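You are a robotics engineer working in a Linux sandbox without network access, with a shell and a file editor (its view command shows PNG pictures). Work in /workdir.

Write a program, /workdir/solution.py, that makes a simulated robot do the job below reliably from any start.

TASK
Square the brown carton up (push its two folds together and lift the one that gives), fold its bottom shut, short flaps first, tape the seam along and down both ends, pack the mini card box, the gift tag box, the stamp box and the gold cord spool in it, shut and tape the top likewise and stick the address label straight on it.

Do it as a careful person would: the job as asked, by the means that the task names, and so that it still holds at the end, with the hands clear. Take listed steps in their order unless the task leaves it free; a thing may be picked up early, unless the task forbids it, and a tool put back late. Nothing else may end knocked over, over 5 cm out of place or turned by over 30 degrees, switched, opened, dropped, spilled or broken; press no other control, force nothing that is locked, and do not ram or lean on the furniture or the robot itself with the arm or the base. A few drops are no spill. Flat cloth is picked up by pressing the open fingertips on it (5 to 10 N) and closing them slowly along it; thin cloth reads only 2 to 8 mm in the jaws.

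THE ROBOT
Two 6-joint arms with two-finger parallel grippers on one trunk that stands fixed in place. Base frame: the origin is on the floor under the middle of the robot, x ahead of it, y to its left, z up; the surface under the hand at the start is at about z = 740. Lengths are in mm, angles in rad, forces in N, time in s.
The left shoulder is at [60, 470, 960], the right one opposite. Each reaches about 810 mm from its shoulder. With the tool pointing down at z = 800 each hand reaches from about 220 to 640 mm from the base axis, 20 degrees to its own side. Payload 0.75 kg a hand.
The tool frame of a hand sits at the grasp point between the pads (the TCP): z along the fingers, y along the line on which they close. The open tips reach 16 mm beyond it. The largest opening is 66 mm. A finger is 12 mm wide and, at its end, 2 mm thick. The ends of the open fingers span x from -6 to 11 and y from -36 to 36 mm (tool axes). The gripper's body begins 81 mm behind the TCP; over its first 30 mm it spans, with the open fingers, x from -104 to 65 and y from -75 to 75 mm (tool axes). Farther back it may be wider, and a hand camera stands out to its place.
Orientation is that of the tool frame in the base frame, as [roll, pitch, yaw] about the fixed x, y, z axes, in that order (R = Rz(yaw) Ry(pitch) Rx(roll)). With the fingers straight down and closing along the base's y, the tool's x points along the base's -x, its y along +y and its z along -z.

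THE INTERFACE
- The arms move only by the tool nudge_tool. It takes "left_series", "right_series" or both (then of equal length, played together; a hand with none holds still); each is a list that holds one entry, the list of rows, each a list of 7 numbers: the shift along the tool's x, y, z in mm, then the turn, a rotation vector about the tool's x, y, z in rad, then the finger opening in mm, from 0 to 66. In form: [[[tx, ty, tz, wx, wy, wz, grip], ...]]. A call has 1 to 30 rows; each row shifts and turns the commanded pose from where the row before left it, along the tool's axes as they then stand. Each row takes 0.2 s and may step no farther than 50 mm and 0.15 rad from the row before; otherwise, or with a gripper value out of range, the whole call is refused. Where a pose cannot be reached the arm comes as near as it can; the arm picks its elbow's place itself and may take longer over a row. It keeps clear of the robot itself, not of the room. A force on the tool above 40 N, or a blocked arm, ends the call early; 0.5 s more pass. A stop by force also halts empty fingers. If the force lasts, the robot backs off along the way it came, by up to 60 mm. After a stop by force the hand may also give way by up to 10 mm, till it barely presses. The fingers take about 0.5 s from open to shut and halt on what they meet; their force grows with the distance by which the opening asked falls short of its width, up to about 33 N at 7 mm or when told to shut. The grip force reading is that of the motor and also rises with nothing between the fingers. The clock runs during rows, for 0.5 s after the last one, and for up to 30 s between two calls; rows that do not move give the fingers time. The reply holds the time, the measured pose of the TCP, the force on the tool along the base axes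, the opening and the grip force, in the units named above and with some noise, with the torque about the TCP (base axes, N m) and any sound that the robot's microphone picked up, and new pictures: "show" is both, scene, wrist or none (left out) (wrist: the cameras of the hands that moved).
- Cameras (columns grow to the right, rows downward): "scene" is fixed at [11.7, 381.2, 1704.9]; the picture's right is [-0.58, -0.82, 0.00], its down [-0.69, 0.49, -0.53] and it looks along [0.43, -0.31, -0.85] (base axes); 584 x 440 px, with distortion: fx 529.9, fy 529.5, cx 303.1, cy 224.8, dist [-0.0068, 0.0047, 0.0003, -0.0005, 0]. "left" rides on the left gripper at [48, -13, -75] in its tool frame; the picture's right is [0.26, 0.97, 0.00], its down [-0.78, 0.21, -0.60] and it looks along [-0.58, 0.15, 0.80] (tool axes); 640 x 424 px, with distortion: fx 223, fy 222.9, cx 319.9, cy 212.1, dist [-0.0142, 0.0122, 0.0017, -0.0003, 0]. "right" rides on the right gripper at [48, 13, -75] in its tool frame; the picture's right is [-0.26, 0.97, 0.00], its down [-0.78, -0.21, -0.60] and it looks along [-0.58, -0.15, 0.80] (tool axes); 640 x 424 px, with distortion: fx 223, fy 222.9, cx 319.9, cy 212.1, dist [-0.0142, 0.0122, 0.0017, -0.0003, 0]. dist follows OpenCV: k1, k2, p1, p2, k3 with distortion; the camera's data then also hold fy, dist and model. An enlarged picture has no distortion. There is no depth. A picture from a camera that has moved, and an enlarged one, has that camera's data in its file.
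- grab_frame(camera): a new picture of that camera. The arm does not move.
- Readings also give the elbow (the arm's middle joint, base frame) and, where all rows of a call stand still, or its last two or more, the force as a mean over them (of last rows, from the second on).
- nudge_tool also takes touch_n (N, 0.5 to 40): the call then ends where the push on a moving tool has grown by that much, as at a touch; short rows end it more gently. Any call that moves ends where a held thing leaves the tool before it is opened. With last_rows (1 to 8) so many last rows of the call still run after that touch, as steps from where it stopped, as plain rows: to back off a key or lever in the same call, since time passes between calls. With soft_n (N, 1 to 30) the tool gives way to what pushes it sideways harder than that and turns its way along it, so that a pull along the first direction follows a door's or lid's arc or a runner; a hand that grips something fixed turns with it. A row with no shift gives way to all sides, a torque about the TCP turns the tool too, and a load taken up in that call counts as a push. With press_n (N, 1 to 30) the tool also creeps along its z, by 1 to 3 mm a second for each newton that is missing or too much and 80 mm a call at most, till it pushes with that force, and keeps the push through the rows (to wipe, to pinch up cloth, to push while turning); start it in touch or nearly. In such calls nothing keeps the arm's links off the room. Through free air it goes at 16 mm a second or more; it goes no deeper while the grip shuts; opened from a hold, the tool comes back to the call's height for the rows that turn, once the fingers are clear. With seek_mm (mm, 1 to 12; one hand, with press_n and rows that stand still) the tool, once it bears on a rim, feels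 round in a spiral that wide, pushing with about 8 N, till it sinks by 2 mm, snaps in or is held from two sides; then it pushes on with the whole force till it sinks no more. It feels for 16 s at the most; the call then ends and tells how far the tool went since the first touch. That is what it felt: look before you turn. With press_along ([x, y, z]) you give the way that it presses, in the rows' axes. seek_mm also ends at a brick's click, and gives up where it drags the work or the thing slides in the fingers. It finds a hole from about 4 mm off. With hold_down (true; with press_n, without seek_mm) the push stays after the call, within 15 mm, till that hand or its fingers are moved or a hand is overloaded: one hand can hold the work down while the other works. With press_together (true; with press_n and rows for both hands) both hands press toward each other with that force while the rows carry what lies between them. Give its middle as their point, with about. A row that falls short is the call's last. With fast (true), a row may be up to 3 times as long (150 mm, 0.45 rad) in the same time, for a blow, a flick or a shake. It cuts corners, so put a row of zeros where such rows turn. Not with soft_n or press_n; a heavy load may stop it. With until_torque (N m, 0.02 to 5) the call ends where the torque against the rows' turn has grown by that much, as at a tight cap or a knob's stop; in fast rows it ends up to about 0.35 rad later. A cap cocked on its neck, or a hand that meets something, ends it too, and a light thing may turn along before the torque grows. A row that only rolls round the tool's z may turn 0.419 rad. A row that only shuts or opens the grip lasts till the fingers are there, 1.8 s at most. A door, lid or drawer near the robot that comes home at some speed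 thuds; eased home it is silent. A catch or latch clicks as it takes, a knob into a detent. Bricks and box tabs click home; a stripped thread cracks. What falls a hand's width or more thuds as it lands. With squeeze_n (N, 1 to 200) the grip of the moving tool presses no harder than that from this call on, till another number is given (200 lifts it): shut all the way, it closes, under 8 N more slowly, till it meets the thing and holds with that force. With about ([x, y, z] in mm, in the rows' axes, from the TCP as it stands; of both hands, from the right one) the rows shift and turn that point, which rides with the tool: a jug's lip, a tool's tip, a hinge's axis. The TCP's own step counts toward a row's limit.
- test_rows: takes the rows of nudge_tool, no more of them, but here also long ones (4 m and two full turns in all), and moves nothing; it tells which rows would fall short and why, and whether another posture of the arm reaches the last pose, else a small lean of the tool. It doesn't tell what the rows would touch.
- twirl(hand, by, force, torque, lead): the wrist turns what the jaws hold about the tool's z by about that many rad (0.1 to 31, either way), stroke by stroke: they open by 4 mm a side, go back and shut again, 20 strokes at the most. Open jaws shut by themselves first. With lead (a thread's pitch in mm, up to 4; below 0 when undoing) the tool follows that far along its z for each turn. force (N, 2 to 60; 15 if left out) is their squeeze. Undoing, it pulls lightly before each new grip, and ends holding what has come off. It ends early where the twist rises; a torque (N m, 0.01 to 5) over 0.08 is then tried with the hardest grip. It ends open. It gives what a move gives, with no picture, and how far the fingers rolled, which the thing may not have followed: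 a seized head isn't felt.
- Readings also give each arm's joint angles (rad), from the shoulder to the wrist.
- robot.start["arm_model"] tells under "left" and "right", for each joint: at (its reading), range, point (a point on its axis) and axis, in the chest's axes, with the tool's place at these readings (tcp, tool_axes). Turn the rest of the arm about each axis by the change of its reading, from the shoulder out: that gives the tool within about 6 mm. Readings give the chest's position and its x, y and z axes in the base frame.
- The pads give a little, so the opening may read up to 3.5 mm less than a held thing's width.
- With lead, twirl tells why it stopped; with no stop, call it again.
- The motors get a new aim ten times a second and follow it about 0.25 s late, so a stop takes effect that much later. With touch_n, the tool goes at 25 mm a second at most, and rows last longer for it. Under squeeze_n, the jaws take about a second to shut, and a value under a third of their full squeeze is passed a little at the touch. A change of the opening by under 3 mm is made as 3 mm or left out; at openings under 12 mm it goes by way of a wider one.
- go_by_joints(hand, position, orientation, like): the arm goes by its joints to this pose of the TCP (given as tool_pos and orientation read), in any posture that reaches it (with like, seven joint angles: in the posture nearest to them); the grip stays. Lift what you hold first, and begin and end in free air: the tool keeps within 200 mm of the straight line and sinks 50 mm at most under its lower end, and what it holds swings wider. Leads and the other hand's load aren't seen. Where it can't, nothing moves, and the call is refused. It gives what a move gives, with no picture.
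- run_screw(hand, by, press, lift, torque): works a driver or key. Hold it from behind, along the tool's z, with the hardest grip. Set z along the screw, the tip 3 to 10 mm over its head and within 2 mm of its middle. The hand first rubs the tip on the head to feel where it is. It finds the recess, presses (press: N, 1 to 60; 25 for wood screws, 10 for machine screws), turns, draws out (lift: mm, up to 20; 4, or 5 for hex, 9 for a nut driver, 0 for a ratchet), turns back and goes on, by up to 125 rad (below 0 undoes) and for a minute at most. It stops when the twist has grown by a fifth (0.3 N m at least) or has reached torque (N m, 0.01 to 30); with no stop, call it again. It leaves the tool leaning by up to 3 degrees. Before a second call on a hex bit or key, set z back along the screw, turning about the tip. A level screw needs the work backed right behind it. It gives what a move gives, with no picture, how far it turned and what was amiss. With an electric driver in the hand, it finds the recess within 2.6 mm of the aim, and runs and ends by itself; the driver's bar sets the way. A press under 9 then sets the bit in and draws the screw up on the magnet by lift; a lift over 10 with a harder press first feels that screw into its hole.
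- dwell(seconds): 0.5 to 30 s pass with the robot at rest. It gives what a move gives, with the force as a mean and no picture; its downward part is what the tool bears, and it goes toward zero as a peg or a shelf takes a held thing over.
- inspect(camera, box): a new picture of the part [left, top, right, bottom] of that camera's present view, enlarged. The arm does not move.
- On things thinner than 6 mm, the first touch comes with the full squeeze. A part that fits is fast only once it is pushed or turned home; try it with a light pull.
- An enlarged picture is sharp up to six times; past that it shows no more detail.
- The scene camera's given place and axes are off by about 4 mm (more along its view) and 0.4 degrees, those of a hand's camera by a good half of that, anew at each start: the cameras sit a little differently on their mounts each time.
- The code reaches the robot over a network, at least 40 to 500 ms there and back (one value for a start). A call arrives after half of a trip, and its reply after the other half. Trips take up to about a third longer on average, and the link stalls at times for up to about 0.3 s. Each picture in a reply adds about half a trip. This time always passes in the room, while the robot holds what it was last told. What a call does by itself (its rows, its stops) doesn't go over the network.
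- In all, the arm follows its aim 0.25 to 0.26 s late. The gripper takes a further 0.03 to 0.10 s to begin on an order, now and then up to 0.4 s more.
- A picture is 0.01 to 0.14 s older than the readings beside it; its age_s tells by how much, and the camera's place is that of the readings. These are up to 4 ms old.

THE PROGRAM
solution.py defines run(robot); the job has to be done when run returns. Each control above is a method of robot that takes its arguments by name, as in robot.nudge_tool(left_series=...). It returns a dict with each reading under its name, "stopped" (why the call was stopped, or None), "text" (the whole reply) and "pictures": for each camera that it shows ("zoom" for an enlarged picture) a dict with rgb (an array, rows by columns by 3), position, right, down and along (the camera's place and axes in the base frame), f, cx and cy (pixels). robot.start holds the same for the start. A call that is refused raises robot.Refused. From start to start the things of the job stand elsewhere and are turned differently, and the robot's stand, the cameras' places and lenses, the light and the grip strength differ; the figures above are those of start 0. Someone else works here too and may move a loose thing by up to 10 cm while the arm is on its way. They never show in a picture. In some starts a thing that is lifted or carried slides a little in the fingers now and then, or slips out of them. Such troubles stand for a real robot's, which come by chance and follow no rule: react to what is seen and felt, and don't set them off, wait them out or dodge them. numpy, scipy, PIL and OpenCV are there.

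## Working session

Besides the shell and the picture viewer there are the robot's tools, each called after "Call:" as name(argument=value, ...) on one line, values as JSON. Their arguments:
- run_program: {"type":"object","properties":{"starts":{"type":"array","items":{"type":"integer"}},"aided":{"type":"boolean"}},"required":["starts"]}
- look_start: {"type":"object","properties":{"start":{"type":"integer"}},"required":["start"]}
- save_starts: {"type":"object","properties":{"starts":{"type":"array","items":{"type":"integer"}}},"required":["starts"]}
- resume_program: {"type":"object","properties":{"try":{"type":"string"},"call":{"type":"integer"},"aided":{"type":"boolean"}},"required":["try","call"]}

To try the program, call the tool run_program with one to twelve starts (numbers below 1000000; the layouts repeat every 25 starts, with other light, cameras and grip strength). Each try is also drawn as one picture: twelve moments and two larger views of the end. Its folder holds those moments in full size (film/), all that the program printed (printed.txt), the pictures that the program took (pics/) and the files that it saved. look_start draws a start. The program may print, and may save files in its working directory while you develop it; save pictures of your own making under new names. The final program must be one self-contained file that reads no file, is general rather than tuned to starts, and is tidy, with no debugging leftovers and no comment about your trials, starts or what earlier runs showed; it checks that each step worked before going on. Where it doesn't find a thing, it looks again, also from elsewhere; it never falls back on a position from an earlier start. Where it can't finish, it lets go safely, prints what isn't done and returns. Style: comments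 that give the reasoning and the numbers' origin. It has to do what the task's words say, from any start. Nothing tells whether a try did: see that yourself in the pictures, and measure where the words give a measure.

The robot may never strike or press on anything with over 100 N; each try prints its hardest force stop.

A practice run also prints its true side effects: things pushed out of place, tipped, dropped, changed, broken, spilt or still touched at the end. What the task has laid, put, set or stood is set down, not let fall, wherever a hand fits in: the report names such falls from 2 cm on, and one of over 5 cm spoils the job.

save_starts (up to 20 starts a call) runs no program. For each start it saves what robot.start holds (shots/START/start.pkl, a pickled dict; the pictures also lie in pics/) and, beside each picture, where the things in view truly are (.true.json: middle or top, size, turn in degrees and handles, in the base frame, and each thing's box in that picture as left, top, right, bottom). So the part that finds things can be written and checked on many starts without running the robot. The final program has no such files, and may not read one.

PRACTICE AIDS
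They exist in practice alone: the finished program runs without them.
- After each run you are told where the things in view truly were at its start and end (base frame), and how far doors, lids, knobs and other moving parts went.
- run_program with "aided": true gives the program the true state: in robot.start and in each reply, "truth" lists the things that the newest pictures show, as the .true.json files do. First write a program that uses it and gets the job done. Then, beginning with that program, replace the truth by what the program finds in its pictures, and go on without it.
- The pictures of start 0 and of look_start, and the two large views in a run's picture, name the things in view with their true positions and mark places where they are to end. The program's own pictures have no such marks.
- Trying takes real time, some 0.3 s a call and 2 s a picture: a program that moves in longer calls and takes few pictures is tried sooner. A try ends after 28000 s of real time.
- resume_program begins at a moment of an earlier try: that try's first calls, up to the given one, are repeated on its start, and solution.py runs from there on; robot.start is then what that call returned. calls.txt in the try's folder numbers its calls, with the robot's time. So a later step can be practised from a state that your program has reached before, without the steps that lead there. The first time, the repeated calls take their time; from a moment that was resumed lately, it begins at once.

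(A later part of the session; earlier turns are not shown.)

Call:
run_program(starts=[329,330,331,332,333,334,335,336,337,338,339,340])

```text
start 329: the program ran to its end; ended at 1494 s after 821 calls; force stops 0; side effects: none; picture: runs/125_start329/film.png
truly, at the start (base frame, mm): brown carton middle [364.0, 157.0, 742.0], turned -82.0 degrees; mini card box middle [487.0, 445.0, 761.0], turned -79.0 degrees; brown carton inside top [320.0, 151.0, 823.0], turned -82.0 degrees; gift tag box middle [399.0, 426.0, 758.0], turned -84.0 degrees; stamp box middle [304.0, 460.0, 759.0], turned -77.0 degrees; gold cord spool middle [319.0, 366.0, 761.0], turned 99.0 degrees; address label middle [357.0, -382.0, 815.0], turned -90.0 degrees; brown carton back bottom flap middle [295.0, -14.0, 751.0], turned to 0.0 degrees (shut 90.0, open 0.0); brown carton front bottom flap middle [274.0, 144.0, 742.0], turned to 0.0 degrees (shut 90.0, open 0.0); brown carton left bottom flap middle [273.0, 175.0, 748.0], turned to 0.0 degrees (shut 90.0, open 0.0); brown carton back wall middle [386.0, -2.0, 751.0], turned to 178.0 degrees (shut 90.0, open 0.0); brown carton left wall middle [360.0, 187.0, 748.0], turned to 2.0 degrees (shut 90.0, open 0.0); brown carton back top flap middle [476.0, 11.0, 751.0], turned to 0.0 degrees (shut 90.0, open 0.0); brown carton front top flap middle [454.0, 169.0, 742.0], turned to 0.0 degrees (shut 90.0, open 0.0); brown carton left top flap middle [447.0, 199.0, 748.0], turned to 0.0 degrees (shut 90.0, open 0.0); red tape gun middle [411.0, -179.0, 769.0], turned 3.0 degrees
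truly, at the end (base frame, mm): brown carton middle [453.0, 112.0, 792.0], turned -38.0 degrees; address label middle [385.0, 14.0, 845.0], turned 52.0 degrees; brown carton left top flap middle [350.0, 90.0, 839.0], turned to 89.9 degrees (shut 90.0, open 0.0); brown carton back top flap middle [382.0, 11.0, 843.0], turned to 90.2 degrees (shut 90.0, open 0.0); brown carton front top flap middle [428.0, 80.0, 843.0], turned to 90.2 degrees (shut 90.0, open 0.0); brown carton left wall middle [317.0, 114.0, 792.0], turned to 87.6 degrees (shut 90.0, open 0.0); brown carton right top flap middle [460.0, 0.0, 837.0], turned to 92.7 degrees (shut 90.0, open 0.0); brown carton back wall middle [357.0, -21.0, 792.0], turned to 92.4 degrees (shut 90.0, open 0.0); red tape gun middle [419.0, -178.0, 769.0], turned 5.0 degrees; brown carton right wall middle [493.0, -24.0, 792.0], turned to 87.6 degrees (shut 90.0, open 0.0); brown carton left bottom flap middle [350.0, 90.0, 745.0], turned to 89.7 degrees (shut 90.0, open 0.0); label feeder middle [383.0, -382.0, 777.0], turned -90.0 degrees; goods tray middle [398.0, 431.0, 745.0], turned -81.0 degrees
truly, parts that move: brown carton back bottom flap turns from 90 (shut) to 0 (open) degrees: 0 at the start, -38.8 to 90.3 on the way, 90 at the end; brown carton front bottom flap turns from 90 (shut) to 0 (open) degrees: 0 at the start, -47.9 to 90.3 on the way, 90 at the end; brown carton left bottom flap turns from 90 (shut) to 0 (open) degrees: 0 at the start, 0 to 151.5 on the way, 89.7 at the end; brown carton back wall turns from 90 (shut) to 0 (open) degrees: 178 at the start, 45 to 178 on the way, 92.4 at the end; brown carton left wall turns from 90 (shut) to 0 (open) degrees: 2 at the start, 2 to 135 on the way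, 87.6 at the end; brown carton back top flap turns from 90 (shut) to 0 (open) degrees: 0 at the start, -48.8 to 90.4 on the way, 90.2 at the end; brown carton front top flap turns from 90 (shut) to 0 (open) degrees: 0 at the start, -48.1 to 90.4 on the way, 90.2 at the end; brown carton left top flap turns from 90 (shut) to 0 (open) degrees: 0 at the start, 0 to 109.7 on the way, 89.9 at the end
A move ended early: stopped in row 10 (right hand): the held thing left the tool; the commanded pose is now the measured one.
Trouble: a move did not run through.
The carton is packed, taped and labelled; the label is 0.4 degrees off the seam.

start 330: the program ran to its end; ended at 1289 s after 718 calls; force stops 0; side effects: none; picture: runs/125_start330/film.png
truly, at the start (base frame, mm): brown carton middle [475.0, 57.0, 742.0], turned -97.0 degrees; mini card box middle [552.0, 329.0, 761.0], turned -77.0 degrees; brown carton inside top [431.0, 63.0, 823.0], turned -97.0 degrees; gift tag box middle [465.0, 306.0, 758.0], turned -82.0 degrees; stamp box middle [369.0, 336.0, 759.0], turned -75.0 degrees; gold cord spool middle [388.0, 243.0, 761.0], turned 101.0 degrees; address label middle [389.0, -504.0, 815.0], turned -105.0 degrees; goods tray middle [464.0, 311.0, 745.0], turned -79.0 degrees; brown carton back bottom flap middle [366.0, -91.0, 751.0], turned to 0.0 degrees (shut 90.0, open 0.0); brown carton right bottom flap middle [366.0, -121.0, 745.0], turned to -0.0 degrees (shut 90.0, open 0.0); brown carton left bottom flap middle [392.0, 98.0, 748.0], turned to 0.0 degrees (shut 90.0, open 0.0); brown carton left wall middle [479.0, 87.0, 748.0], turned to 2.0 degrees (shut 90.0, open 0.0); brown carton back wall middle [457.0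, -101.0, 751.0], turned to 178.0 degrees (shut 90.0, open 0.0); brown carton front bottom flap middle [385.0, 68.0, 742.0], turned to 0.0 degrees (shut 90.0, open 0.0); brown carton left top flap middle [566.0, 77.0, 748.0], turned to 0.0 degrees (shut 90.0, open 0.0); brown carton back top flap middle [547.0, -112.0, 751.0], turned to 0.0 degrees (shut 90.0, open 0.0)
truly, at the end (base frame, mm): brown carton middle [466.0, 50.0, 792.0], turned -38.0 degrees; address label middle [393.0, -47.0, 845.0], turned 53.0 degrees; brown carton left top flap middle [363.0, 28.0, 839.0], turned to 90.0 degrees (shut 90.0, open 0.0); brown carton back top flap middle [396.0, -51.0, 843.0], turned to 90.2 degrees (shut 90.0, open 0.0); brown carton front top flap middle [441.0, 18.0, 843.0], turned to 90.2 degrees (shut 90.0, open 0.0); brown carton left wall middle [330.0, 51.0, 792.0], turned to 87.6 degrees (shut 90.0, open 0.0); brown carton right top flap middle [474.0, -62.0, 837.0], turned to 93.2 degrees (shut 90.0, open 0.0); brown carton back wall middle [371.0, -84.0, 792.0], turned to 92.4 degrees (shut 90.0, open 0.0); brown carton right wall middle [507.0, -85.0, 792.0], turned to 87.6 degrees (shut 90.0, open 0.0); brown carton left bottom flap middle [363.0, 28.0, 745.0], turned to 89.7 degrees (shut 90.0, open 0.0); red tape gun middle [497.0, -317.0, 769.0], turned -5.0 degrees; goods tray middle [464.0, 311.0, 745.0], turned -79.0 degrees; label feeder middle [414.0, -511.0, 777.0], turned -105.0 degrees
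truly, parts that move: brown carton back bottom flap turns from 90 (shut) to 0 (open) degrees: 0 at the start, -43.8 to 90.4 on the way, 90 at the end; brown carton right bottom flap turns from 90 (shut) to 0 (open) degrees: -0 at the start, -0.1 to 153.8 on the way, 89.7 at the end; brown carton left bottom flap turns from 90 (shut) to 0 (open) degrees: 0 at the start, 0 to 151.8 on the way, 89.7 at the end; brown carton left wall turns from 90 (shut) to 0 (open) degrees: 2 at the start, 2 to 135 on the way, 87.6 at the end; brown carton back wall turns from 90 (shut) to 0 (open) degrees: 178 at the start, 45 to 178 on the way, 92.4 at the end; brown carton front bottom flap turns from 90 (shut) to 0 (open) degrees: 0 at the start, -48.6 to 90.3 on the way, 90 at the end; brown carton left top flap turns from 90 (shut) to 0 (open) degrees: 0 at the start, 0 to 109.8 on the way, 90 at the end; brown carton back top flap turns from 90 (shut) to 0 (open) degrees: 0 at the start, -48.3 to 90.4 on the way, 90.2 at the end
The carton is packed, taped and labelled; the label is 0.3 degrees off the seam.

start 331: the program ran to its end; ended at 1446 s after 762 calls; force stops 0; side effects: none; picture: runs/125_start331/film.png
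truly, at the start (base frame, mm): brown carton middle [470.0, 208.0, 742.0], turned -80.0 degrees; mini card box middle [593.0, 449.0, 761.0], turned -93.0 degrees; brown carton inside top [426.0, 200.0, 823.0], turned -80.0 degrees; gift tag box middle [503.0, 452.0, 758.0], turned -98.0 degrees; stamp box middle [420.0, 508.0, 759.0], turned -91.0 degrees; gold cord spool middle [411.0, 413.0, 761.0], turned 85.0 degrees; address label middle [459.0, -347.0, 815.0], turned -88.0 degrees; brown carton back bottom flap middle [408.0, 34.0, 751.0], turned to 0.0 degrees (shut 90.0, open 0.0); brown carton front bottom flap middle [380.0, 192.0, 742.0], turned to 0.0 degrees (shut 90.0, open 0.0); brown carton back wall middle [498.0, 51.0, 751.0], turned to 178.0 degrees (shut 90.0, open 0.0); brown carton left bottom flap middle [378.0, 222.0, 748.0], turned to 0.0 degrees (shut 90.0, open 0.0); brown carton left wall middle [464.0, 238.0, 748.0], turned to 2.0 degrees (shut 90.0, open 0.0); red tape gun middle [515.0, -164.0, 769.0], turned -2.0 degrees; brown carton back top flap middle [588.0, 67.0, 751.0], turned to 0.0 degrees (shut 90.0, open 0.0); goods tray middle [504.0, 457.0, 745.0], turned -95.0 degrees; brown carton front top flap middle [559.0, 224.0, 742.0], turned to 0.0 degrees (shut 90.0, open 0.0)
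truly, at the end (base frame, mm): brown carton middle [450.0, 95.0, 792.0], turned -36.0 degrees; address label middle [380.0, -4.0, 845.0], turned 54.0 degrees; brown carton left top flap middle [347.0, 71.0, 839.0], turned to 89.9 degrees (shut 90.0, open 0.0); brown carton back top flap middle [382.0, -8.0, 843.0], turned to 90.2 degrees (shut 90.0, open 0.0); brown carton front top flap middle [426.0, 62.0, 843.0], turned to 90.2 degrees (shut 90.0, open 0.0); brown carton right top flap middle [460.0, -16.0, 839.0], turned to 90.0 degrees (shut 90.0, open 0.0); brown carton left wall middle [314.0, 94.0, 792.0], turned to 87.7 degrees (shut 90.0, open 0.0); brown carton back wall middle [358.0, -40.0, 792.0], turned to 92.3 degrees (shut 90.0, open 0.0); brown carton right wall middle [494.0, -39.0, 792.0], turned to 87.7 degrees (shut 90.0, open 0.0); red tape gun middle [522.0, -171.0, 769.0], turned -3.0 degrees; label feeder middle [485.0, -346.0, 777.0], turned -88.0 degrees; goods tray middle [504.0, 457.0, 745.0], turned -95.0 degrees
truly, parts that move: brown carton back bottom flap turns from 90 (shut) to 0 (open) degrees: 0 at the start, -42.8 to 90.4 on the way, 90 at the end; brown carton front bottom flap turns from 90 (shut) to 0 (open) degrees: 0 at the start, -48.4 to 90.4 on the way, 90 at the end; brown carton back wall turns from 90 (shut) to 0 (open) degrees: 178 at the start, 45 to 178 on the way, 92.3 at the end; brown carton left bottom flap turns from 90 (shut) to 0 (open) degrees: 0 at the start, 0 to 151.6 on the way, 89.7 at the end; brown carton left wall turns from 90 (shut) to 0 (open) degrees: 2 at the start, 2 to 135 on the way, 87.7 at the end; brown carton back top flap turns from 90 (shut) to 0 (open) degrees: 0 at the start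, -48.6 to 90.3 on the way, 90.2 at the end; brown carton front top flap turns from 90 (shut) to 0 (open) degrees: 0 at the start, -40.3 to 90.3 on the way, 90.2 at the end; brown carton left top flap turns from 90 (shut) to 0 (open) degrees: 0 at the start, 0 to 109.8 on the way, 89.9 at the end
The carton is packed, taped and labelled; the label is 0.3 degrees off the seam.

start 332: the program ran to its end; ended at 1371 s after 733 calls; force stops 0; side effects: none; picture: runs/125_start332/film.png
truly, at the start (base frame, mm): brown carton middle [488.0, 144.0, 742.0], turned -83.0 degrees; mini card box middle [591.0, 432.0, 761.0], turned -74.0 degrees; brown carton inside top [444.0, 139.0, 823.0], turned -83.0 degrees; gift tag box middle [505.0, 406.0, 758.0], turned -79.0 degrees; stamp box middle [408.0, 431.0, 759.0], turned -72.0 degrees; gold cord spool middle [431.0, 339.0, 761.0], turned 104.0 degrees; address label middle [442.0, -415.0, 815.0], turned -101.0 degrees; label feeder middle [468.0, -420.0, 777.0], turned -101.0 degrees; red t-shirt middle [688.0, -568.0, 779.0], its own corners (two of the hem, then the upper outer ends) [[674.0, -535.0, 746.0], [660.0, -558.0, 746.0], [705.0, -643.0, 745.0], [621.0, -469.0, 745.0]], the middle of its top edge [719.0, -516.0, 745.0], 20% lying open; shirt basket middle [683.0, -568.0, 765.0], turned -90.0 degrees; brown carton left bottom flap middle [398.0, 164.0, 748.0], turned to 0.0 degrees (shut 90.0, open 0.0); goods tray middle [504.0, 410.0, 745.0], turned -76.0 degrees; brown carton front bottom flap middle [397.0, 133.0, 742.0], turned to 0.0 degrees (shut 90.0, open 0.0); brown carton left wall middle [485.0, 174.0, 748.0], turned to 2.0 degrees (shut 90.0, open 0.0); brown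 carton left top flap middle [571.0, 184.0, 748.0], turned to 0.0 degrees (shut 90.0, open 0.0); red tape gun middle [489.0, -218.0, 769.0], turned 7.0 degrees
truly, at the end (base frame, mm): brown carton middle [466.0, 52.0, 792.0], turned -36.0 degrees; address label middle [395.0, -47.0, 845.0], turned 54.0 degrees; brown carton left top flap middle [364.0, 27.0, 839.0], turned to 89.9 degrees (shut 90.0, open 0.0); brown carton back top flap middle [399.0, -51.0, 843.0], turned to 90.2 degrees (shut 90.0, open 0.0); brown carton front top flap middle [442.0, 19.0, 843.0], turned to 90.2 degrees (shut 90.0, open 0.0); brown carton left wall middle [330.0, 50.0, 792.0], turned to 87.6 degrees (shut 90.0, open 0.0); brown carton right top flap middle [477.0, -59.0, 839.0], turned to 90.0 degrees (shut 90.0, open 0.0); brown carton back wall middle [375.0, -84.0, 792.0], turned to 92.4 degrees (shut 90.0, open 0.0); brown carton right wall middle [511.0, -82.0, 792.0], turned to 87.6 degrees (shut 90.0, open 0.0); red tape gun middle [500.0, -226.0, 769.0], turned 3.0 degrees; brown carton left bottom flap middle [364.0, 27.0, 745.0], turned to 89.7 degrees (shut 90.0, open 0.0); label feeder middle [468.0, -420.0, 777.0], turned -101.0 degrees; goods tray middle [504.0, 410.0, 745.0], turned -76.0 degrees
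truly, parts that move: brown carton left bottom flap turns from 90 (shut) to 0 (open) degrees: 0 at the start, 0 to 151.2 on the way, 89.7 at the end; brown carton front bottom flap turns from 90 (shut) to 0 (open) degrees: 0 at the start, -49 to 90.5 on the way, 90 at the end; brown carton left wall turns from 90 (shut) to 0 (open) degrees: 2 at the start, 2 to 135 on the way, 87.6 at the end; brown carton left top flap turns from 90 (shut) to 0 (open) degrees: 0 at the start, 0 to 109.8 on the way, 89.9 at the end; brown carton back bottom flap turns from 90 (shut) to 0 (open) degrees: 0 at the start, -41.2 to 90.5 on the way, 90 at the end; brown carton back wall turns from 90 (shut) to 0 (open) degrees: 178 at the start, 45 to 178 on the way, 92.4 at the end; brown carton front top flap turns from 90 (shut) to 0 (open) degrees: 0 at the start, -41.4 to 90.3 on the way, 90.2 at the end; brown carton back top flap turns from 90 (shut) to 0 (open) degrees: 0 at the start, -47.7 to 90.3 on the way, 90.2 at the end
The carton is packed, taped and labelled; the label is 0.5 degrees off the seam.

start 333: the program ran to its end; ended at 332 s after 179 calls; force stops 0; side effects: none; picture: runs/125_start333/film.png
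truly, at the start (base frame, mm): brown carton middle [434.0, 131.0, 742.0], turned -108.0 degrees; mini card box middle [516.0, 368.0, 761.0], turned -96.0 degrees; brown carton inside top [392.0, 145.0, 823.0], turned -108.0 degrees; gift tag box middle [426.0, 376.0, 758.0], turned -101.0 degrees; stamp box middle [346.0, 437.0, 759.0], turned -94.0 degrees; gold cord spool middle [333.0, 343.0, 761.0], turned 82.0 degrees; address label middle [335.0, -395.0, 815.0], turned -92.0 degrees; brown carton back bottom flap middle [299.0, 7.0, 751.0], turned to 0.0 degrees (shut 90.0, open 0.0); brown carton back wall middle [385.0, -21.0, 751.0], turned to 178.0 degrees (shut 90.0, open 0.0); brown carton back top flap middle [472.0, -49.0, 751.0], turned to 0.0 degrees (shut 90.0, open 0.0); brown carton front bottom flap middle [347.0, 159.0, 742.0], turned to 0.0 degrees (shut 90.0, open 0.0); goods tray middle [427.0, 381.0, 745.0], turned -98.0 degrees; brown carton left bottom flap middle [360.0, 186.0, 748.0], turned to 0.0 degrees (shut 90.0, open 0.0); brown carton left wall middle [443.0, 160.0, 748.0], turned to 2.0 degrees (shut 90.0, open 0.0); red tape gun middle [424.0, -230.0, 769.0], turned -8.0 degrees; brown carton front top flap middle [521.0, 103.0, 742.0], turned to 0.0 degrees (shut 90.0, open 0.0)
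truly, at the end (base frame, mm): brown carton middle [434.0, 131.0, 742.0], turned -108.0 degrees; mini card box middle [516.0, 368.0, 761.0], turned -96.0 degrees; brown carton inside top [392.0, 145.0, 823.0], turned -108.0 degrees; gift tag box middle [426.0, 376.0, 758.0], turned -101.0 degrees; stamp box middle [346.0, 437.0, 759.0], turned -94.0 degrees; gold cord spool middle [333.0, 343.0, 761.0], turned 82.0 degrees; address label middle [335.0, -395.0, 815.0], turned -92.0 degrees; label feeder middle [361.0, -396.0, 777.0], turned -92.0 degrees
truly, parts that move: brown carton back bottom flap turns from 90 (shut) to 0 (open) degrees: 0 at the start, 0 to 0 on the way, 0 at the end; brown carton back wall turns from 90 (shut) to 0 (open) degrees: 178 at the start, 178 to 178 on the way, 178 at the end; brown carton back top flap turns from 90 (shut) to 0 (open) degrees: 0 at the start, 0 to 0 on the way, 0 at the end; brown carton front bottom flap turns from 90 (shut) to 0 (open) degrees: 0 at the start, 0 to 0 on the way, 0 at the end; brown carton left bottom flap turns from 90 (shut) to 0 (open) degrees: 0 at the start, 0 to 0 on the way, 0 at the end; brown carton left wall turns from 90 (shut) to 0 (open) degrees: 2 at the start, 2 to 2 on the way, 2 at the end; brown carton front top flap turns from 90 (shut) to 0 (open) degrees: 0 at the start, 0 to 0 on the way, 0 at the end; brown carton left top flap turns from 90 (shut) to 0 (open) degrees: 0 at the start, 0 to 0 on the way, 0 at the end
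Trouble: the left arm could not be calibrated.
A move ended early: out of reach.
A move ended early: out of reach.
A move ended early: the robot refused: it found no way there; nothing moved.
Trouble: the right arm could not be calibrated.
A move ended early: out of reach.
A move ended early: out of reach.
A move ended early: out of reach.
A move ended early: out of reach.
A move ended early: the robot refused: it found no way there; nothing moved.
A move ended early: out of reach.
A move ended early: out of reach.
Trouble: the left arm could not be calibrated.
A move ended early: out of reach.
A move ended early: out of reach.
A move ended early: the robot refused: it found no way there; nothing moved.
A move ended early: the robot refused: it found no way there; nothing moved.
Trouble: the left arm could not be calibrated.
A move ended early: out of reach.
A move ended early: the robot refused: it found no way there; nothing moved.
A move ended early: out of reach.
A move ended early: the robot refused: it found no way there; nothing moved.
Trouble: the left arm could not be calibrated.
Not done: square the carton up, fold and tape the bottom, pack the mini card box, pack the gift tag box, pack the stamp box, pack the gold cord spool, shut and tape the top, stick the label on.

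start 334: the program ran to its end; ended at 1320 s after 728 calls; force stops 0; side effects: none; picture: runs/125_start334/film.png
truly, at the start (base frame, mm): brown carton middle [444.0, 69.0, 742.0], turned -78.0 degrees; mini card box middle [535.0, 368.0, 761.0], turned -85.0 degrees; brown carton inside top [400.0, 60.0, 823.0], turned -78.0 degrees; gift tag box middle [445.0, 358.0, 758.0], turned -90.0 degrees; stamp box middle [354.0, 401.0, 759.0], turned -83.0 degrees; gold cord spool middle [360.0, 306.0, 761.0], turned 93.0 degrees; address label middle [401.0, -443.0, 815.0], turned -98.0 degrees; brown carton back bottom flap middle [387.0, -106.0, 751.0], turned to 0.0 degrees (shut 90.0, open 0.0); goods tray middle [445.0, 363.0, 745.0], turned -87.0 degrees; brown carton front bottom flap middle [354.0, 51.0, 742.0], turned to 0.0 degrees (shut 90.0, open 0.0); brown carton left bottom flap middle [352.0, 81.0, 748.0], turned to 0.0 degrees (shut 90.0, open 0.0); brown carton back wall middle [476.0, -87.0, 751.0], turned to 178.0 degrees (shut 90.0, open 0.0); brown carton left wall middle [438.0, 99.0, 748.0], turned to 2.0 degrees (shut 90.0, open 0.0); brown carton left top flap middle [523.0, 116.0, 748.0], turned to 0.0 degrees (shut 90.0, open 0.0); brown carton back top flap middle [566.0, -69.0, 751.0], turned to 0.0 degrees (shut 90.0, open 0.0); brown carton front top flap middle [533.0, 88.0, 742.0], turned to 0.0 degrees (shut 90.0, open 0.0)
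truly, at the end (base frame, mm): brown carton middle [462.0, 54.0, 792.0], turned -37.0 degrees; address label middle [391.0, -44.0, 845.0], turned 54.0 degrees; brown carton left top flap middle [359.0, 30.0, 839.0], turned to 90.0 degrees (shut 90.0, open 0.0); brown carton back top flap middle [393.0, -48.0, 843.0], turned to 90.2 degrees (shut 90.0, open 0.0); brown carton front top flap middle [438.0, 21.0, 843.0], turned to 90.2 degrees (shut 90.0, open 0.0); brown carton right top flap middle [472.0, -57.0, 839.0], turned to 90.0 degrees (shut 90.0, open 0.0); brown carton left wall middle [326.0, 53.0, 792.0], turned to 88.0 degrees (shut 90.0, open 0.0); brown carton back wall middle [369.0, -81.0, 792.0], turned to 92.0 degrees (shut 90.0, open 0.0); brown carton right wall middle [505.0, -80.0, 792.0], turned to 88.0 degrees (shut 90.0, open 0.0); red tape gun middle [489.0, -263.0, 769.0], turned -3.0 degrees; label feeder middle [427.0, -446.0, 777.0], turned -98.0 degrees; goods tray middle [445.0, 363.0, 745.0], turned -87.0 degrees
truly, parts that move: brown carton back bottom flap turns from 90 (shut) to 0 (open) degrees: 0 at the start, -38.5 to 90.4 on the way, 90 at the end; brown carton front bottom flap turns from 90 (shut) to 0 (open) degrees: 0 at the start, -48.8 to 90.4 on the way, 90 at the end; brown carton left bottom flap turns from 90 (shut) to 0 (open) degrees: 0 at the start, 0 to 151.3 on the way, 89.7 at the end; brown carton back wall turns from 90 (shut) to 0 (open) degrees: 178 at the start, 45 to 178 on the way, 92 at the end; brown carton left wall turns from 90 (shut) to 0 (open) degrees: 2 at the start, 2 to 135 on the way, 88 at the end; brown carton left top flap turns from 90 (shut) to 0 (open) degrees: 0 at the start, 0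 to 109.7 on the way, 90 at the end; brown carton back top flap turns from 90 (shut) to 0 (open) degrees: 0 at the start, -48.1 to 90.4 on the way, 90.2 at the end; brown carton front top flap turns from 90 (shut) to 0 (open) degrees: 0 at the start, -38.8 to 90.4 on the way, 90.2 at the end
A move ended early: stopped in row 4 (right hand): the held thing left the tool; the commanded pose is now the measured one.
The carton is packed, taped and labelled; the label is 0.6 degrees off the seam.

start 335: the program ran to its end; ended at 1430 s after 715 calls; force stops 0; side effects: none; picture: runs/125_start335/film.png
truly, at the start (base frame, mm): brown carton middle [498.0, 40.0, 742.0], turned -90.0 degrees; mini card box middle [588.0, 295.0, 761.0], turned -88.0 degrees; brown carton inside top [453.0, 40.0, 823.0], turned -90.0 degrees; gift tag box middle [498.0, 290.0, 758.0], turned -93.0 degrees; stamp box middle [410.0, 338.0, 759.0], turned -86.0 degrees; gold cord spool middle [410.0, 243.0, 761.0], turned 90.0 degrees; address label middle [447.0, -495.0, 815.0], turned -90.0 degrees; goods tray middle [498.0, 295.0, 745.0], turned -90.0 degrees; brown carton back bottom flap middle [407.0, -120.0, 751.0], turned to 0.0 degrees (shut 90.0, open 0.0); brown carton front bottom flap middle [407.0, 40.0, 742.0], turned to 0.0 degrees (shut 90.0, open 0.0); brown carton right bottom flap middle [411.0, -150.0, 745.0], turned to -0.0 degrees (shut 90.0, open 0.0); brown carton left bottom flap middle [411.0, 70.0, 748.0], turned to 0.0 degrees (shut 90.0, open 0.0); brown carton back wall middle [498.0, -120.0, 751.0], turned to 178.0 degrees (shut 90.0, open 0.0); brown carton left wall middle [498.0, 70.0, 748.0], turned to 2.0 degrees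 (shut 90.0, open 0.0); brown carton right wall middle [498.0, -150.0, 745.0], turned to 2.0 degrees (shut 90.0, open 0.0); brown carton left top flap middle [585.0, 70.0, 748.0], turned to 0.0 degrees (shut 90.0, open 0.0)
truly, at the end (base frame, mm): brown carton middle [463.0, 61.0, 792.0], turned -36.0 degrees; address label middle [393.0, -37.0, 845.0], turned 55.0 degrees; brown carton left top flap middle [361.0, 36.0, 839.0], turned to 89.9 degrees (shut 90.0, open 0.0); brown carton back top flap middle [397.0, -42.0, 843.0], turned to 90.2 degrees (shut 90.0, open 0.0); brown carton front top flap middle [439.0, 28.0, 843.0], turned to 90.2 degrees (shut 90.0, open 0.0); brown carton right top flap middle [475.0, -50.0, 839.0], turned to 90.0 degrees (shut 90.0, open 0.0); brown carton back wall middle [373.0, -75.0, 792.0], turned to 92.4 degrees (shut 90.0, open 0.0); brown carton left wall middle [327.0, 58.0, 792.0], turned to 87.6 degrees (shut 90.0, open 0.0); brown carton right wall middle [509.0, -72.0, 792.0], turned to 87.6 degrees (shut 90.0, open 0.0); goods tray middle [498.0, 295.0, 745.0], turned -90.0 degrees; red tape gun middle [538.0, -357.0, 769.0], turned -1.0 degrees; label feeder middle [473.0, -495.0, 777.0], turned -90.0 degrees
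truly, parts that move: brown carton back bottom flap turns from 90 (shut) to 0 (open) degrees: 0 at the start, -40.8 to 90.4 on the way, 90 at the end; brown carton front bottom flap turns from 90 (shut) to 0 (open) degrees: 0 at the start, -48.8 to 90.3 on the way, 90 at the end; brown carton right bottom flap turns from 90 (shut) to 0 (open) degrees: -0 at the start, -0.1 to 154.1 on the way, 89.7 at the end; brown carton left bottom flap turns from 90 (shut) to 0 (open) degrees: 0 at the start, 0 to 151.7 on the way, 89.7 at the end; brown carton back wall turns from 90 (shut) to 0 (open) degrees: 178 at the start, 45 to 178 on the way, 92.4 at the end; brown carton left wall turns from 90 (shut) to 0 (open) degrees: 2 at the start, 2 to 135 on the way, 87.6 at the end; brown carton right wall turns from 90 (shut) to 0 (open) degrees: 2 at the start, 2 to 135 on the way, 87.6 at the end; brown carton left top flap turns from 90 (shut) to 0 (open) degrees: 0 at the start, 0 to 109.6 on the way, 89.9 at the end
The carton is packed, taped and labelled; the label is 0.4 degrees off the seam.

start 336: the program ran to its end; ended at 1479 s after 766 calls; force stops 0; side effects: none; picture: runs/125_start336/film.png
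truly, at the start (base frame, mm): brown carton middle [485.0, 12.0, 742.0], turned -89.0 degrees; mini card box middle [604.0, 281.0, 761.0], turned -86.0 degrees; brown carton inside top [441.0, 11.0, 823.0], turned -89.0 degrees; gift tag box middle [514.0, 273.0, 758.0], turned -91.0 degrees; stamp box middle [425.0, 319.0, 759.0], turned -84.0 degrees; gold cord spool middle [428.0, 224.0, 761.0], turned 92.0 degrees; address label middle [422.0, -536.0, 815.0], turned -72.0 degrees; brown carton back bottom flap middle [397.0, -150.0, 751.0], turned to 0.0 degrees (shut 90.0, open 0.0); brown carton right bottom flap middle [401.0, -180.0, 745.0], turned to -0.0 degrees (shut 90.0, open 0.0); brown carton front bottom flap middle [394.0, 10.0, 742.0], turned to 0.0 degrees (shut 90.0, open 0.0); brown carton left bottom flap middle [397.0, 40.0, 748.0], turned to 0.0 degrees (shut 90.0, open 0.0); brown carton back wall middle [488.0, -148.0, 751.0], turned to 178.0 degrees (shut 90.0, open 0.0); brown carton left wall middle [485.0, 42.0, 748.0], turned to 2.0 degrees (shut 90.0, open 0.0); brown carton back top flap middle [580.0, -146.0, 751.0], turned to 0.0 degrees (shut 90.0, open 0.0); brown carton front top flap middle [577.0, 13.0, 742.0], turned to 0.0 degrees (shut 90.0, open 0.0); brown carton left top flap middle [572.0, 43.0, 748.0], turned to 0.0 degrees (shut 90.0, open 0.0)
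truly, at the end (base frame, mm): brown carton middle [465.0, 44.0, 792.0], turned -36.0 degrees; address label middle [397.0, -55.0, 845.0], turned -126.0 degrees; brown carton left top flap middle [363.0, 19.0, 839.0], turned to 89.9 degrees (shut 90.0, open 0.0); brown carton back top flap middle [398.0, -59.0, 843.0], turned to 90.2 degrees (shut 90.0, open 0.0); brown carton front top flap middle [441.0, 11.0, 843.0], turned to 90.2 degrees (shut 90.0, open 0.0); brown carton back wall middle [374.0, -92.0, 792.0], turned to 92.4 degrees (shut 90.0, open 0.0); brown carton right top flap middle [476.0, -67.0, 837.0], turned to 93.0 degrees (shut 90.0, open 0.0); brown carton left wall middle [329.0, 42.0, 792.0], turned to 87.6 degrees (shut 90.0, open 0.0); brown carton right wall middle [509.0, -90.0, 792.0], turned to 87.6 degrees (shut 90.0, open 0.0); red tape gun middle [500.0, -335.0, 769.0], turned -3.0 degrees; goods tray middle [514.0, 278.0, 745.0], turned -88.0 degrees; label feeder middle [447.0, -528.0, 777.0], turned -72.0 degrees
truly, parts that move: brown carton back bottom flap turns from 90 (shut) to 0 (open) degrees: 0 at the start, -38.3 to 90.4 on the way, 90 at the end; brown carton right bottom flap turns from 90 (shut) to 0 (open) degrees: -0 at the start, -0.1 to 154.2 on the way, 89.7 at the end; brown carton front bottom flap turns from 90 (shut) to 0 (open) degrees: 0 at the start, -49.2 to 90.3 on the way, 90 at the end; brown carton left bottom flap turns from 90 (shut) to 0 (open) degrees: 0 at the start, 0 to 151.6 on the way, 89.7 at the end; brown carton back wall turns from 90 (shut) to 0 (open) degrees: 178 at the start, 45.2 to 178 on the way, 92.4 at the end; brown carton left wall turns from 90 (shut) to 0 (open) degrees: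 2 at the start, 2 to 134.8 on the way, 87.6 at the end; brown carton back top flap turns from 90 (shut) to 0 (open) degrees: 0 at the start, -48.7 to 90.4 on the way, 90.2 at the end; brown carton front top flap turns from 90 (shut) to 0 (open) degrees: 0 at the start, -39.5 to 90.4 on the way, 90.2 at the end
Trouble: the stamp box is not in the hand.
The carton is packed, taped and labelled; the label is 0.0 degrees off the seam.

start 337: the program ran to its end; ended at 1622 s after 726 calls; force stops 0; side effects: none; picture: runs/125_start337/film.png
truly, at the start (base frame, mm): brown carton middle [423.0, 40.0, 742.0], turned -105.0 degrees; mini card box middle [572.0, 298.0, 761.0], turned -81.0 degrees; brown carton inside top [380.0, 52.0, 823.0], turned -105.0 degrees; gift tag box middle [483.0, 282.0, 758.0], turned -86.0 degrees; stamp box middle [390.0, 319.0, 759.0], turned -79.0 degrees; gold cord spool middle [402.0, 225.0, 761.0], turned 97.0 degrees; address label middle [377.0, -493.0, 815.0], turned -98.0 degrees; brown carton back bottom flap middle [293.0, -91.0, 751.0], turned to 0.0 degrees (shut 90.0, open 0.0); brown carton back wall middle [381.0, -114.0, 751.0], turned to 178.0 degrees (shut 90.0, open 0.0); brown carton front bottom flap middle [335.0, 64.0, 742.0], turned to 0.0 degrees (shut 90.0, open 0.0); brown carton back top flap middle [470.0, -138.0, 751.0], turned to 0.0 degrees (shut 90.0, open 0.0); brown carton left bottom flap middle [346.0, 92.0, 748.0], turned to 0.0 degrees (shut 90.0, open 0.0); brown carton left wall middle [431.0, 69.0, 748.0], turned to 2.0 degrees (shut 90.0, open 0.0); brown carton front top flap middle [511.0, 16.0, 742.0], turned to 0.0 degrees (shut 90.0, open 0.0); brown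 carton left top flap middle [515.0, 46.0, 748.0], turned to 0.0 degrees (shut 90.0, open 0.0); red tape gun middle [446.0, -332.0, 769.0], turned -4.0 degrees
truly, at the end (base frame, mm): brown carton middle [461.0, 52.0, 792.0], turned -36.0 degrees; address label middle [390.0, -46.0, 845.0], turned 54.0 degrees; brown carton left top flap middle [359.0, 27.0, 839.0], turned to 90.0 degrees (shut 90.0, open 0.0); brown carton back top flap middle [394.0, -51.0, 843.0], turned to 90.3 degrees (shut 90.0, open 0.0); brown carton front top flap middle [437.0, 19.0, 843.0], turned to 90.2 degrees (shut 90.0, open 0.0); brown carton right top flap middle [472.0, -60.0, 837.0], turned to 93.6 degrees (shut 90.0, open 0.0); brown carton left wall middle [325.0, 50.0, 792.0], turned to 87.6 degrees (shut 90.0, open 0.0); brown carton back wall middle [370.0, -84.0, 792.0], turned to 92.4 degrees (shut 90.0, open 0.0); brown carton right wall middle [506.0, -82.0, 792.0], turned to 87.6 degrees (shut 90.0, open 0.0); red tape gun middle [458.0, -344.0, 769.0], turned -5.0 degrees; goods tray middle [482.0, 287.0, 745.0], turned -83.0 degrees; label feeder middle [403.0, -497.0, 777.0], turned -98.0 degrees
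truly, parts that move: brown carton back bottom flap turns from 90 (shut) to 0 (open) degrees: 0 at the start, -38.7 to 90.4 on the way, 90 at the end; brown carton back wall turns from 90 (shut) to 0 (open) degrees: 178 at the start, 45 to 178 on the way, 92.4 at the end; brown carton front bottom flap turns from 90 (shut) to 0 (open) degrees: 0 at the start, -49 to 90.3 on the way, 90 at the end; brown carton back top flap turns from 90 (shut) to 0 (open) degrees: 0 at the start, -48.3 to 90.4 on the way, 90.3 at the end; brown carton left bottom flap turns from 90 (shut) to 0 (open) degrees: 0 at the start, 0 to 151.5 on the way, 89.7 at the end; brown carton left wall turns from 90 (shut) to 0 (open) degrees: 2 at the start, 2 to 135 on the way, 87.6 at the end; brown carton front top flap turns from 90 (shut) to 0 (open) degrees: 0 at the start, -40.4 to 90.4 on the way, 90.2 at the end; brown carton left top flap turns from 90 (shut) to 0 (open) degrees: 0 at the start, -0.1 to 109.7 on the way, 90 at the end
The carton is packed, taped and labelled; the label is 0.1 degrees off the seam.

start 338: the program ran to its end; ended at 1394 s after 725 calls; force stops 0; side effects: none; picture: runs/125_start338/film.png
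truly, at the start (base frame, mm): brown carton middle [424.0, 158.0, 742.0], turned -76.0 degrees; mini card box middle [540.0, 424.0, 761.0], turned -101.0 degrees; brown carton inside top [380.0, 147.0, 823.0], turned -76.0 degrees; gift tag box middle [451.0, 439.0, 758.0], turned -106.0 degrees; stamp box middle [376.0, 504.0, 759.0], turned -99.0 degrees; gold cord spool middle [355.0, 412.0, 761.0], turned 77.0 degrees; address label middle [403.0, -336.0, 815.0], turned -91.0 degrees; brown carton back bottom flap middle [374.0, -19.0, 751.0], turned to 0.0 degrees (shut 90.0, open 0.0); brown carton front bottom flap middle [335.0, 136.0, 742.0], turned to 0.0 degrees (shut 90.0, open 0.0); brown carton left bottom flap middle [331.0, 166.0, 748.0], turned to 0.0 degrees (shut 90.0, open 0.0); brown carton back wall middle [463.0, 3.0, 751.0], turned to 178.0 degrees (shut 90.0, open 0.0); brown carton left wall middle [416.0, 187.0, 748.0], turned to 2.0 degrees (shut 90.0, open 0.0); goods tray middle [452.0, 443.0, 745.0], turned -103.0 degrees; brown carton back top flap middle [551.0, 25.0, 751.0], turned to 0.0 degrees (shut 90.0, open 0.0); brown carton front top flap middle [512.0, 180.0, 742.0], turned to 0.0 degrees (shut 90.0, open 0.0); brown carton left top flap middle [501.0, 209.0, 748.0], turned to 0.0 degrees (shut 90.0, open 0.0)
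truly, at the end (base frame, mm): brown carton middle [472.0, 110.0, 792.0], turned -37.0 degrees; address label middle [398.0, 12.0, 845.0], turned 53.0 degrees; brown carton left top flap middle [369.0, 87.0, 839.0], turned to 89.9 degrees (shut 90.0, open 0.0); brown carton back top flap middle [402.0, 8.0, 843.0], turned to 90.2 degrees (shut 90.0, open 0.0); brown carton front top flap middle [447.0, 77.0, 843.0], turned to 90.2 degrees (shut 90.0, open 0.0); brown carton left wall middle [336.0, 111.0, 792.0], turned to 87.6 degrees (shut 90.0, open 0.0); brown carton right top flap middle [480.0, -2.0, 839.0], turned to 89.9 degrees (shut 90.0, open 0.0); brown carton back wall middle [378.0, -24.0, 792.0], turned to 92.4 degrees (shut 90.0, open 0.0); red tape gun middle [470.0, -174.0, 769.0], turned -2.0 degrees; brown carton right wall middle [514.0, -25.0, 792.0], turned to 87.6 degrees (shut 90.0, open 0.0); label feeder middle [429.0, -337.0, 777.0], turned -91.0 degrees; brown carton left bottom flap middle [369.0, 87.0, 745.0], turned to 89.7 degrees (shut 90.0, open 0.0); goods tray middle [452.0, 443.0, 745.0], turned -103.0 degrees
truly, parts that move: brown carton back bottom flap turns from 90 (shut) to 0 (open) degrees: 0 at the start, -42.2 to 90.4 on the way, 90 at the end; brown carton front bottom flap turns from 90 (shut) to 0 (open) degrees: 0 at the start, -48.7 to 90.3 on the way, 90 at the end; brown carton left bottom flap turns from 90 (shut) to 0 (open) degrees: 0 at the start, 0 to 152 on the way, 89.7 at the end; brown carton back wall turns from 90 (shut) to 0 (open) degrees: 178 at the start, 45 to 178 on the way, 92.4 at the end; brown carton left wall turns from 90 (shut) to 0 (open) degrees: 2 at the start, 2 to 135 on the way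, 87.6 at the end; brown carton back top flap turns from 90 (shut) to 0 (open) degrees: 0 at the start, -48.2 to 90.3 on the way, 90.2 at the end; brown carton front top flap turns from 90 (shut) to 0 (open) degrees: 0 at the start, -41.2 to 90.3 on the way, 90.2 at the end; brown carton left top flap turns from 90 (shut) to 0 (open) degrees: 0 at the start, 0 to 109.9 on the way, 89.9 at the end
The carton is packed, taped and labelled; the label is 0.1 degrees off the seam.

start 339: the program ran to its end; ended at 1342 s after 749 calls; force stops 0; side effects: none; picture: runs/125_start339/film.png
truly, at the start (base frame, mm): brown carton middle [469.0, -40.0, 742.0], turned -74.0 degrees; mini card box middle [567.0, 236.0, 761.0], turned -94.0 degrees; brown carton inside top [426.0, -53.0, 823.0], turned -74.0 degrees; gift tag box middle [477.0, 240.0, 758.0], turned -99.0 degrees; stamp box middle [394.0, 296.0, 759.0], turned -92.0 degrees; gold cord spool middle [384.0, 202.0, 761.0], turned 84.0 degrees; address label middle [371.0, -535.0, 815.0], turned -91.0 degrees; brown carton back bottom flap middle [426.0, -219.0, 751.0], turned to 0.0 degrees (shut 90.0, open 0.0); brown carton right bottom flap middle [438.0, -247.0, 745.0], turned to -0.0 degrees (shut 90.0, open 0.0); brown carton front bottom flap middle [381.0, -66.0, 742.0], turned to 0.0 degrees (shut 90.0, open 0.0); brown carton back wall middle [514.0, -194.0, 751.0], turned to 178.0 degrees (shut 90.0, open 0.0); brown carton left bottom flap middle [376.0, -36.0, 748.0], turned to 0.0 degrees (shut 90.0, open 0.0); goods tray middle [477.0, 245.0, 745.0], turned -96.0 degrees; brown carton left wall middle [460.0, -11.0, 748.0], turned to 2.0 degrees (shut 90.0, open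 0.0); red tape gun middle [486.0, -381.0, 769.0], turned -5.0 degrees; brown carton back top flap middle [601.0, -168.0, 751.0], turned to 0.0 degrees (shut 90.0, open 0.0)
truly, at the end (base frame, mm): brown carton middle [471.0, 25.0, 792.0], turned -36.0 degrees; address label middle [404.0, -74.0, 845.0], turned -126.0 degrees; brown carton left top flap middle [369.0, 1.0, 839.0], turned to 89.9 degrees (shut 90.0, open 0.0); brown carton back top flap middle [404.0, -78.0, 843.0], turned to 90.2 degrees (shut 90.0, open 0.0); brown carton front top flap middle [448.0, -8.0, 843.0], turned to 90.2 degrees (shut 90.0, open 0.0); brown carton left wall middle [335.0, 23.0, 792.0], turned to 87.6 degrees (shut 90.0, open 0.0); brown carton right top flap middle [483.0, -86.0, 837.0], turned to 93.1 degrees (shut 90.0, open 0.0); brown carton back wall middle [380.0, -111.0, 792.0], turned to 92.4 degrees (shut 90.0, open 0.0); brown carton right wall middle [516.0, -109.0, 792.0], turned to 87.6 degrees (shut 90.0, open 0.0); goods tray middle [477.0, 245.0, 745.0], turned -95.0 degrees; red tape gun middle [495.0, -386.0, 769.0], turned -5.0 degrees; label feeder middle [397.0, -536.0, 777.0], turned -91.0 degrees
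truly, parts that move: brown carton back bottom flap turns from 90 (shut) to 0 (open) degrees: 0 at the start, -42.8 to 90.4 on the way, 90 at the end; brown carton right bottom flap turns from 90 (shut) to 0 (open) degrees: -0 at the start, -0.1 to 153.7 on the way, 89.7 at the end; brown carton front bottom flap turns from 90 (shut) to 0 (open) degrees: 0 at the start, -48.2 to 90.4 on the way, 90 at the end; brown carton back wall turns from 90 (shut) to 0 (open) degrees: 178 at the start, 45 to 178 on the way, 92.4 at the end; brown carton left bottom flap turns from 90 (shut) to 0 (open) degrees: 0 at the start, 0 to 151.6 on the way, 89.7 at the end; brown carton left wall turns from 90 (shut) to 0 (open) degrees: 2 at the start, 2 to 135 on the way, 87.6 at the end; brown carton back top flap turns from 90 (shut) to 0 (open) degrees: 0 at the start, -48.5 to 90.4 on the way, 90.2 at the end; brown carton left top flap turns from 90 (shut) to 0 (open) degrees: 0 at the start, 0 to 109.5 on the way, 89.9 at the end
A move ended early: stopped in row 4 (left hand): the held thing left the tool; the commanded pose is now the measured one.
Trouble: a move did not run through.
The carton is packed, taped and labelled; the label is 0.1 degrees off the seam.

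start 340: the program ran to its end; ended at 1497 s after 746 calls; force stops 0; side effects: none; picture: runs/125_start340/film.png
truly, at the start (base frame, mm): brown carton middle [449.0, 155.0, 742.0], turned -87.0 degrees; mini card box middle [537.0, 424.0, 761.0], turned -113.0 degrees; brown carton inside top [405.0, 153.0, 823.0], turned -87.0 degrees; gift tag box middle [454.0, 458.0, 758.0], turned -118.0 degrees; stamp box middle [395.0, 540.0, 759.0], turned -111.0 degrees; gold cord spool middle [354.0, 454.0, 761.0], turned 65.0 degrees; address label middle [366.0, -361.0, 815.0], turned -110.0 degrees; brown carton back bottom flap middle [365.0, -9.0, 751.0], turned to 0.0 degrees (shut 90.0, open 0.0); brown carton back wall middle [457.0, -4.0, 751.0], turned to 178.0 degrees (shut 90.0, open 0.0); brown carton front bottom flap middle [358.0, 151.0, 742.0], turned to 0.0 degrees (shut 90.0, open 0.0); brown carton left bottom flap middle [360.0, 181.0, 748.0], turned to 0.0 degrees (shut 90.0, open 0.0); goods tray middle [456.0, 463.0, 745.0], turned -115.0 degrees; red tape gun middle [434.0, -191.0, 769.0], turned 7.0 degrees; brown carton left wall middle [448.0, 186.0, 748.0], turned to 2.0 degrees (shut 90.0, open 0.0); brown carton back top flap middle [548.0, 0.0, 751.0], turned to 0.0 degrees (shut 90.0, open 0.0); brown carton right top flap middle [545.0, -30.0, 745.0], turned to -0.0 degrees (shut 90.0, open 0.0)
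truly, at the end (base frame, mm): brown carton middle [473.0, 101.0, 792.0], turned -37.0 degrees; address label middle [401.0, 0.0, 845.0], turned 53.0 degrees; brown carton left top flap middle [371.0, 78.0, 839.0], turned to 89.9 degrees (shut 90.0, open 0.0); brown carton back top flap middle [405.0, -1.0, 843.0], turned to 90.2 degrees (shut 90.0, open 0.0); brown carton front top flap middle [449.0, 69.0, 843.0], turned to 90.2 degrees (shut 90.0, open 0.0); brown carton right top flap middle [483.0, -10.0, 839.0], turned to 90.1 degrees (shut 90.0, open 0.0); brown carton left wall middle [337.0, 101.0, 792.0], turned to 87.6 degrees (shut 90.0, open 0.0); brown carton back wall middle [380.0, -33.0, 792.0], turned to 92.4 degrees (shut 90.0, open 0.0); red tape gun middle [453.0, -197.0, 769.0], turned 7.0 degrees; brown carton right wall middle [516.0, -33.0, 792.0], turned to 87.6 degrees (shut 90.0, open 0.0); label feeder middle [391.0, -370.0, 777.0], turned -110.0 degrees; goods tray middle [456.0, 463.0, 745.0], turned -115.0 degrees
truly, parts that move: brown carton back bottom flap turns from 90 (shut) to 0 (open) degrees: 0 at the start, -39.2 to 90.4 on the way, 90 at the end; brown carton back wall turns from 90 (shut) to 0 (open) degrees: 178 at the start, 45 to 178 on the way, 92.4 at the end; brown carton front bottom flap turns from 90 (shut) to 0 (open) degrees: 0 at the start, -48.3 to 90.4 on the way, 90 at the end; brown carton left bottom flap turns from 90 (shut) to 0 (open) degrees: 0 at the start, 0 to 151.4 on the way, 89.7 at the end; brown carton left wall turns from 90 (shut) to 0 (open) degrees: 2 at the start, 2 to 135 on the way, 87.6 at the end; brown carton back top flap turns from 90 (shut) to 0 (open) degrees: 0 at the start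, -48.5 to 90.3 on the way, 90.2 at the end; brown carton right top flap turns from 90 (shut) to 0 (open) degrees: -0 at the start, -0 to 150.5 on the way, 90.1 at the end; brown carton left top flap turns from 90 (shut) to 0 (open) degrees: 0 at the start, 0 to 109.7 on the way, 89.9 at the end
A move ended early: stopped in row 4 (left hand): the held thing left the tool; the commanded pose is now the measured one.
Trouble: a move did not run through.
The carton is packed, taped and labelled; the label is 0.3 degrees off the seam.
```

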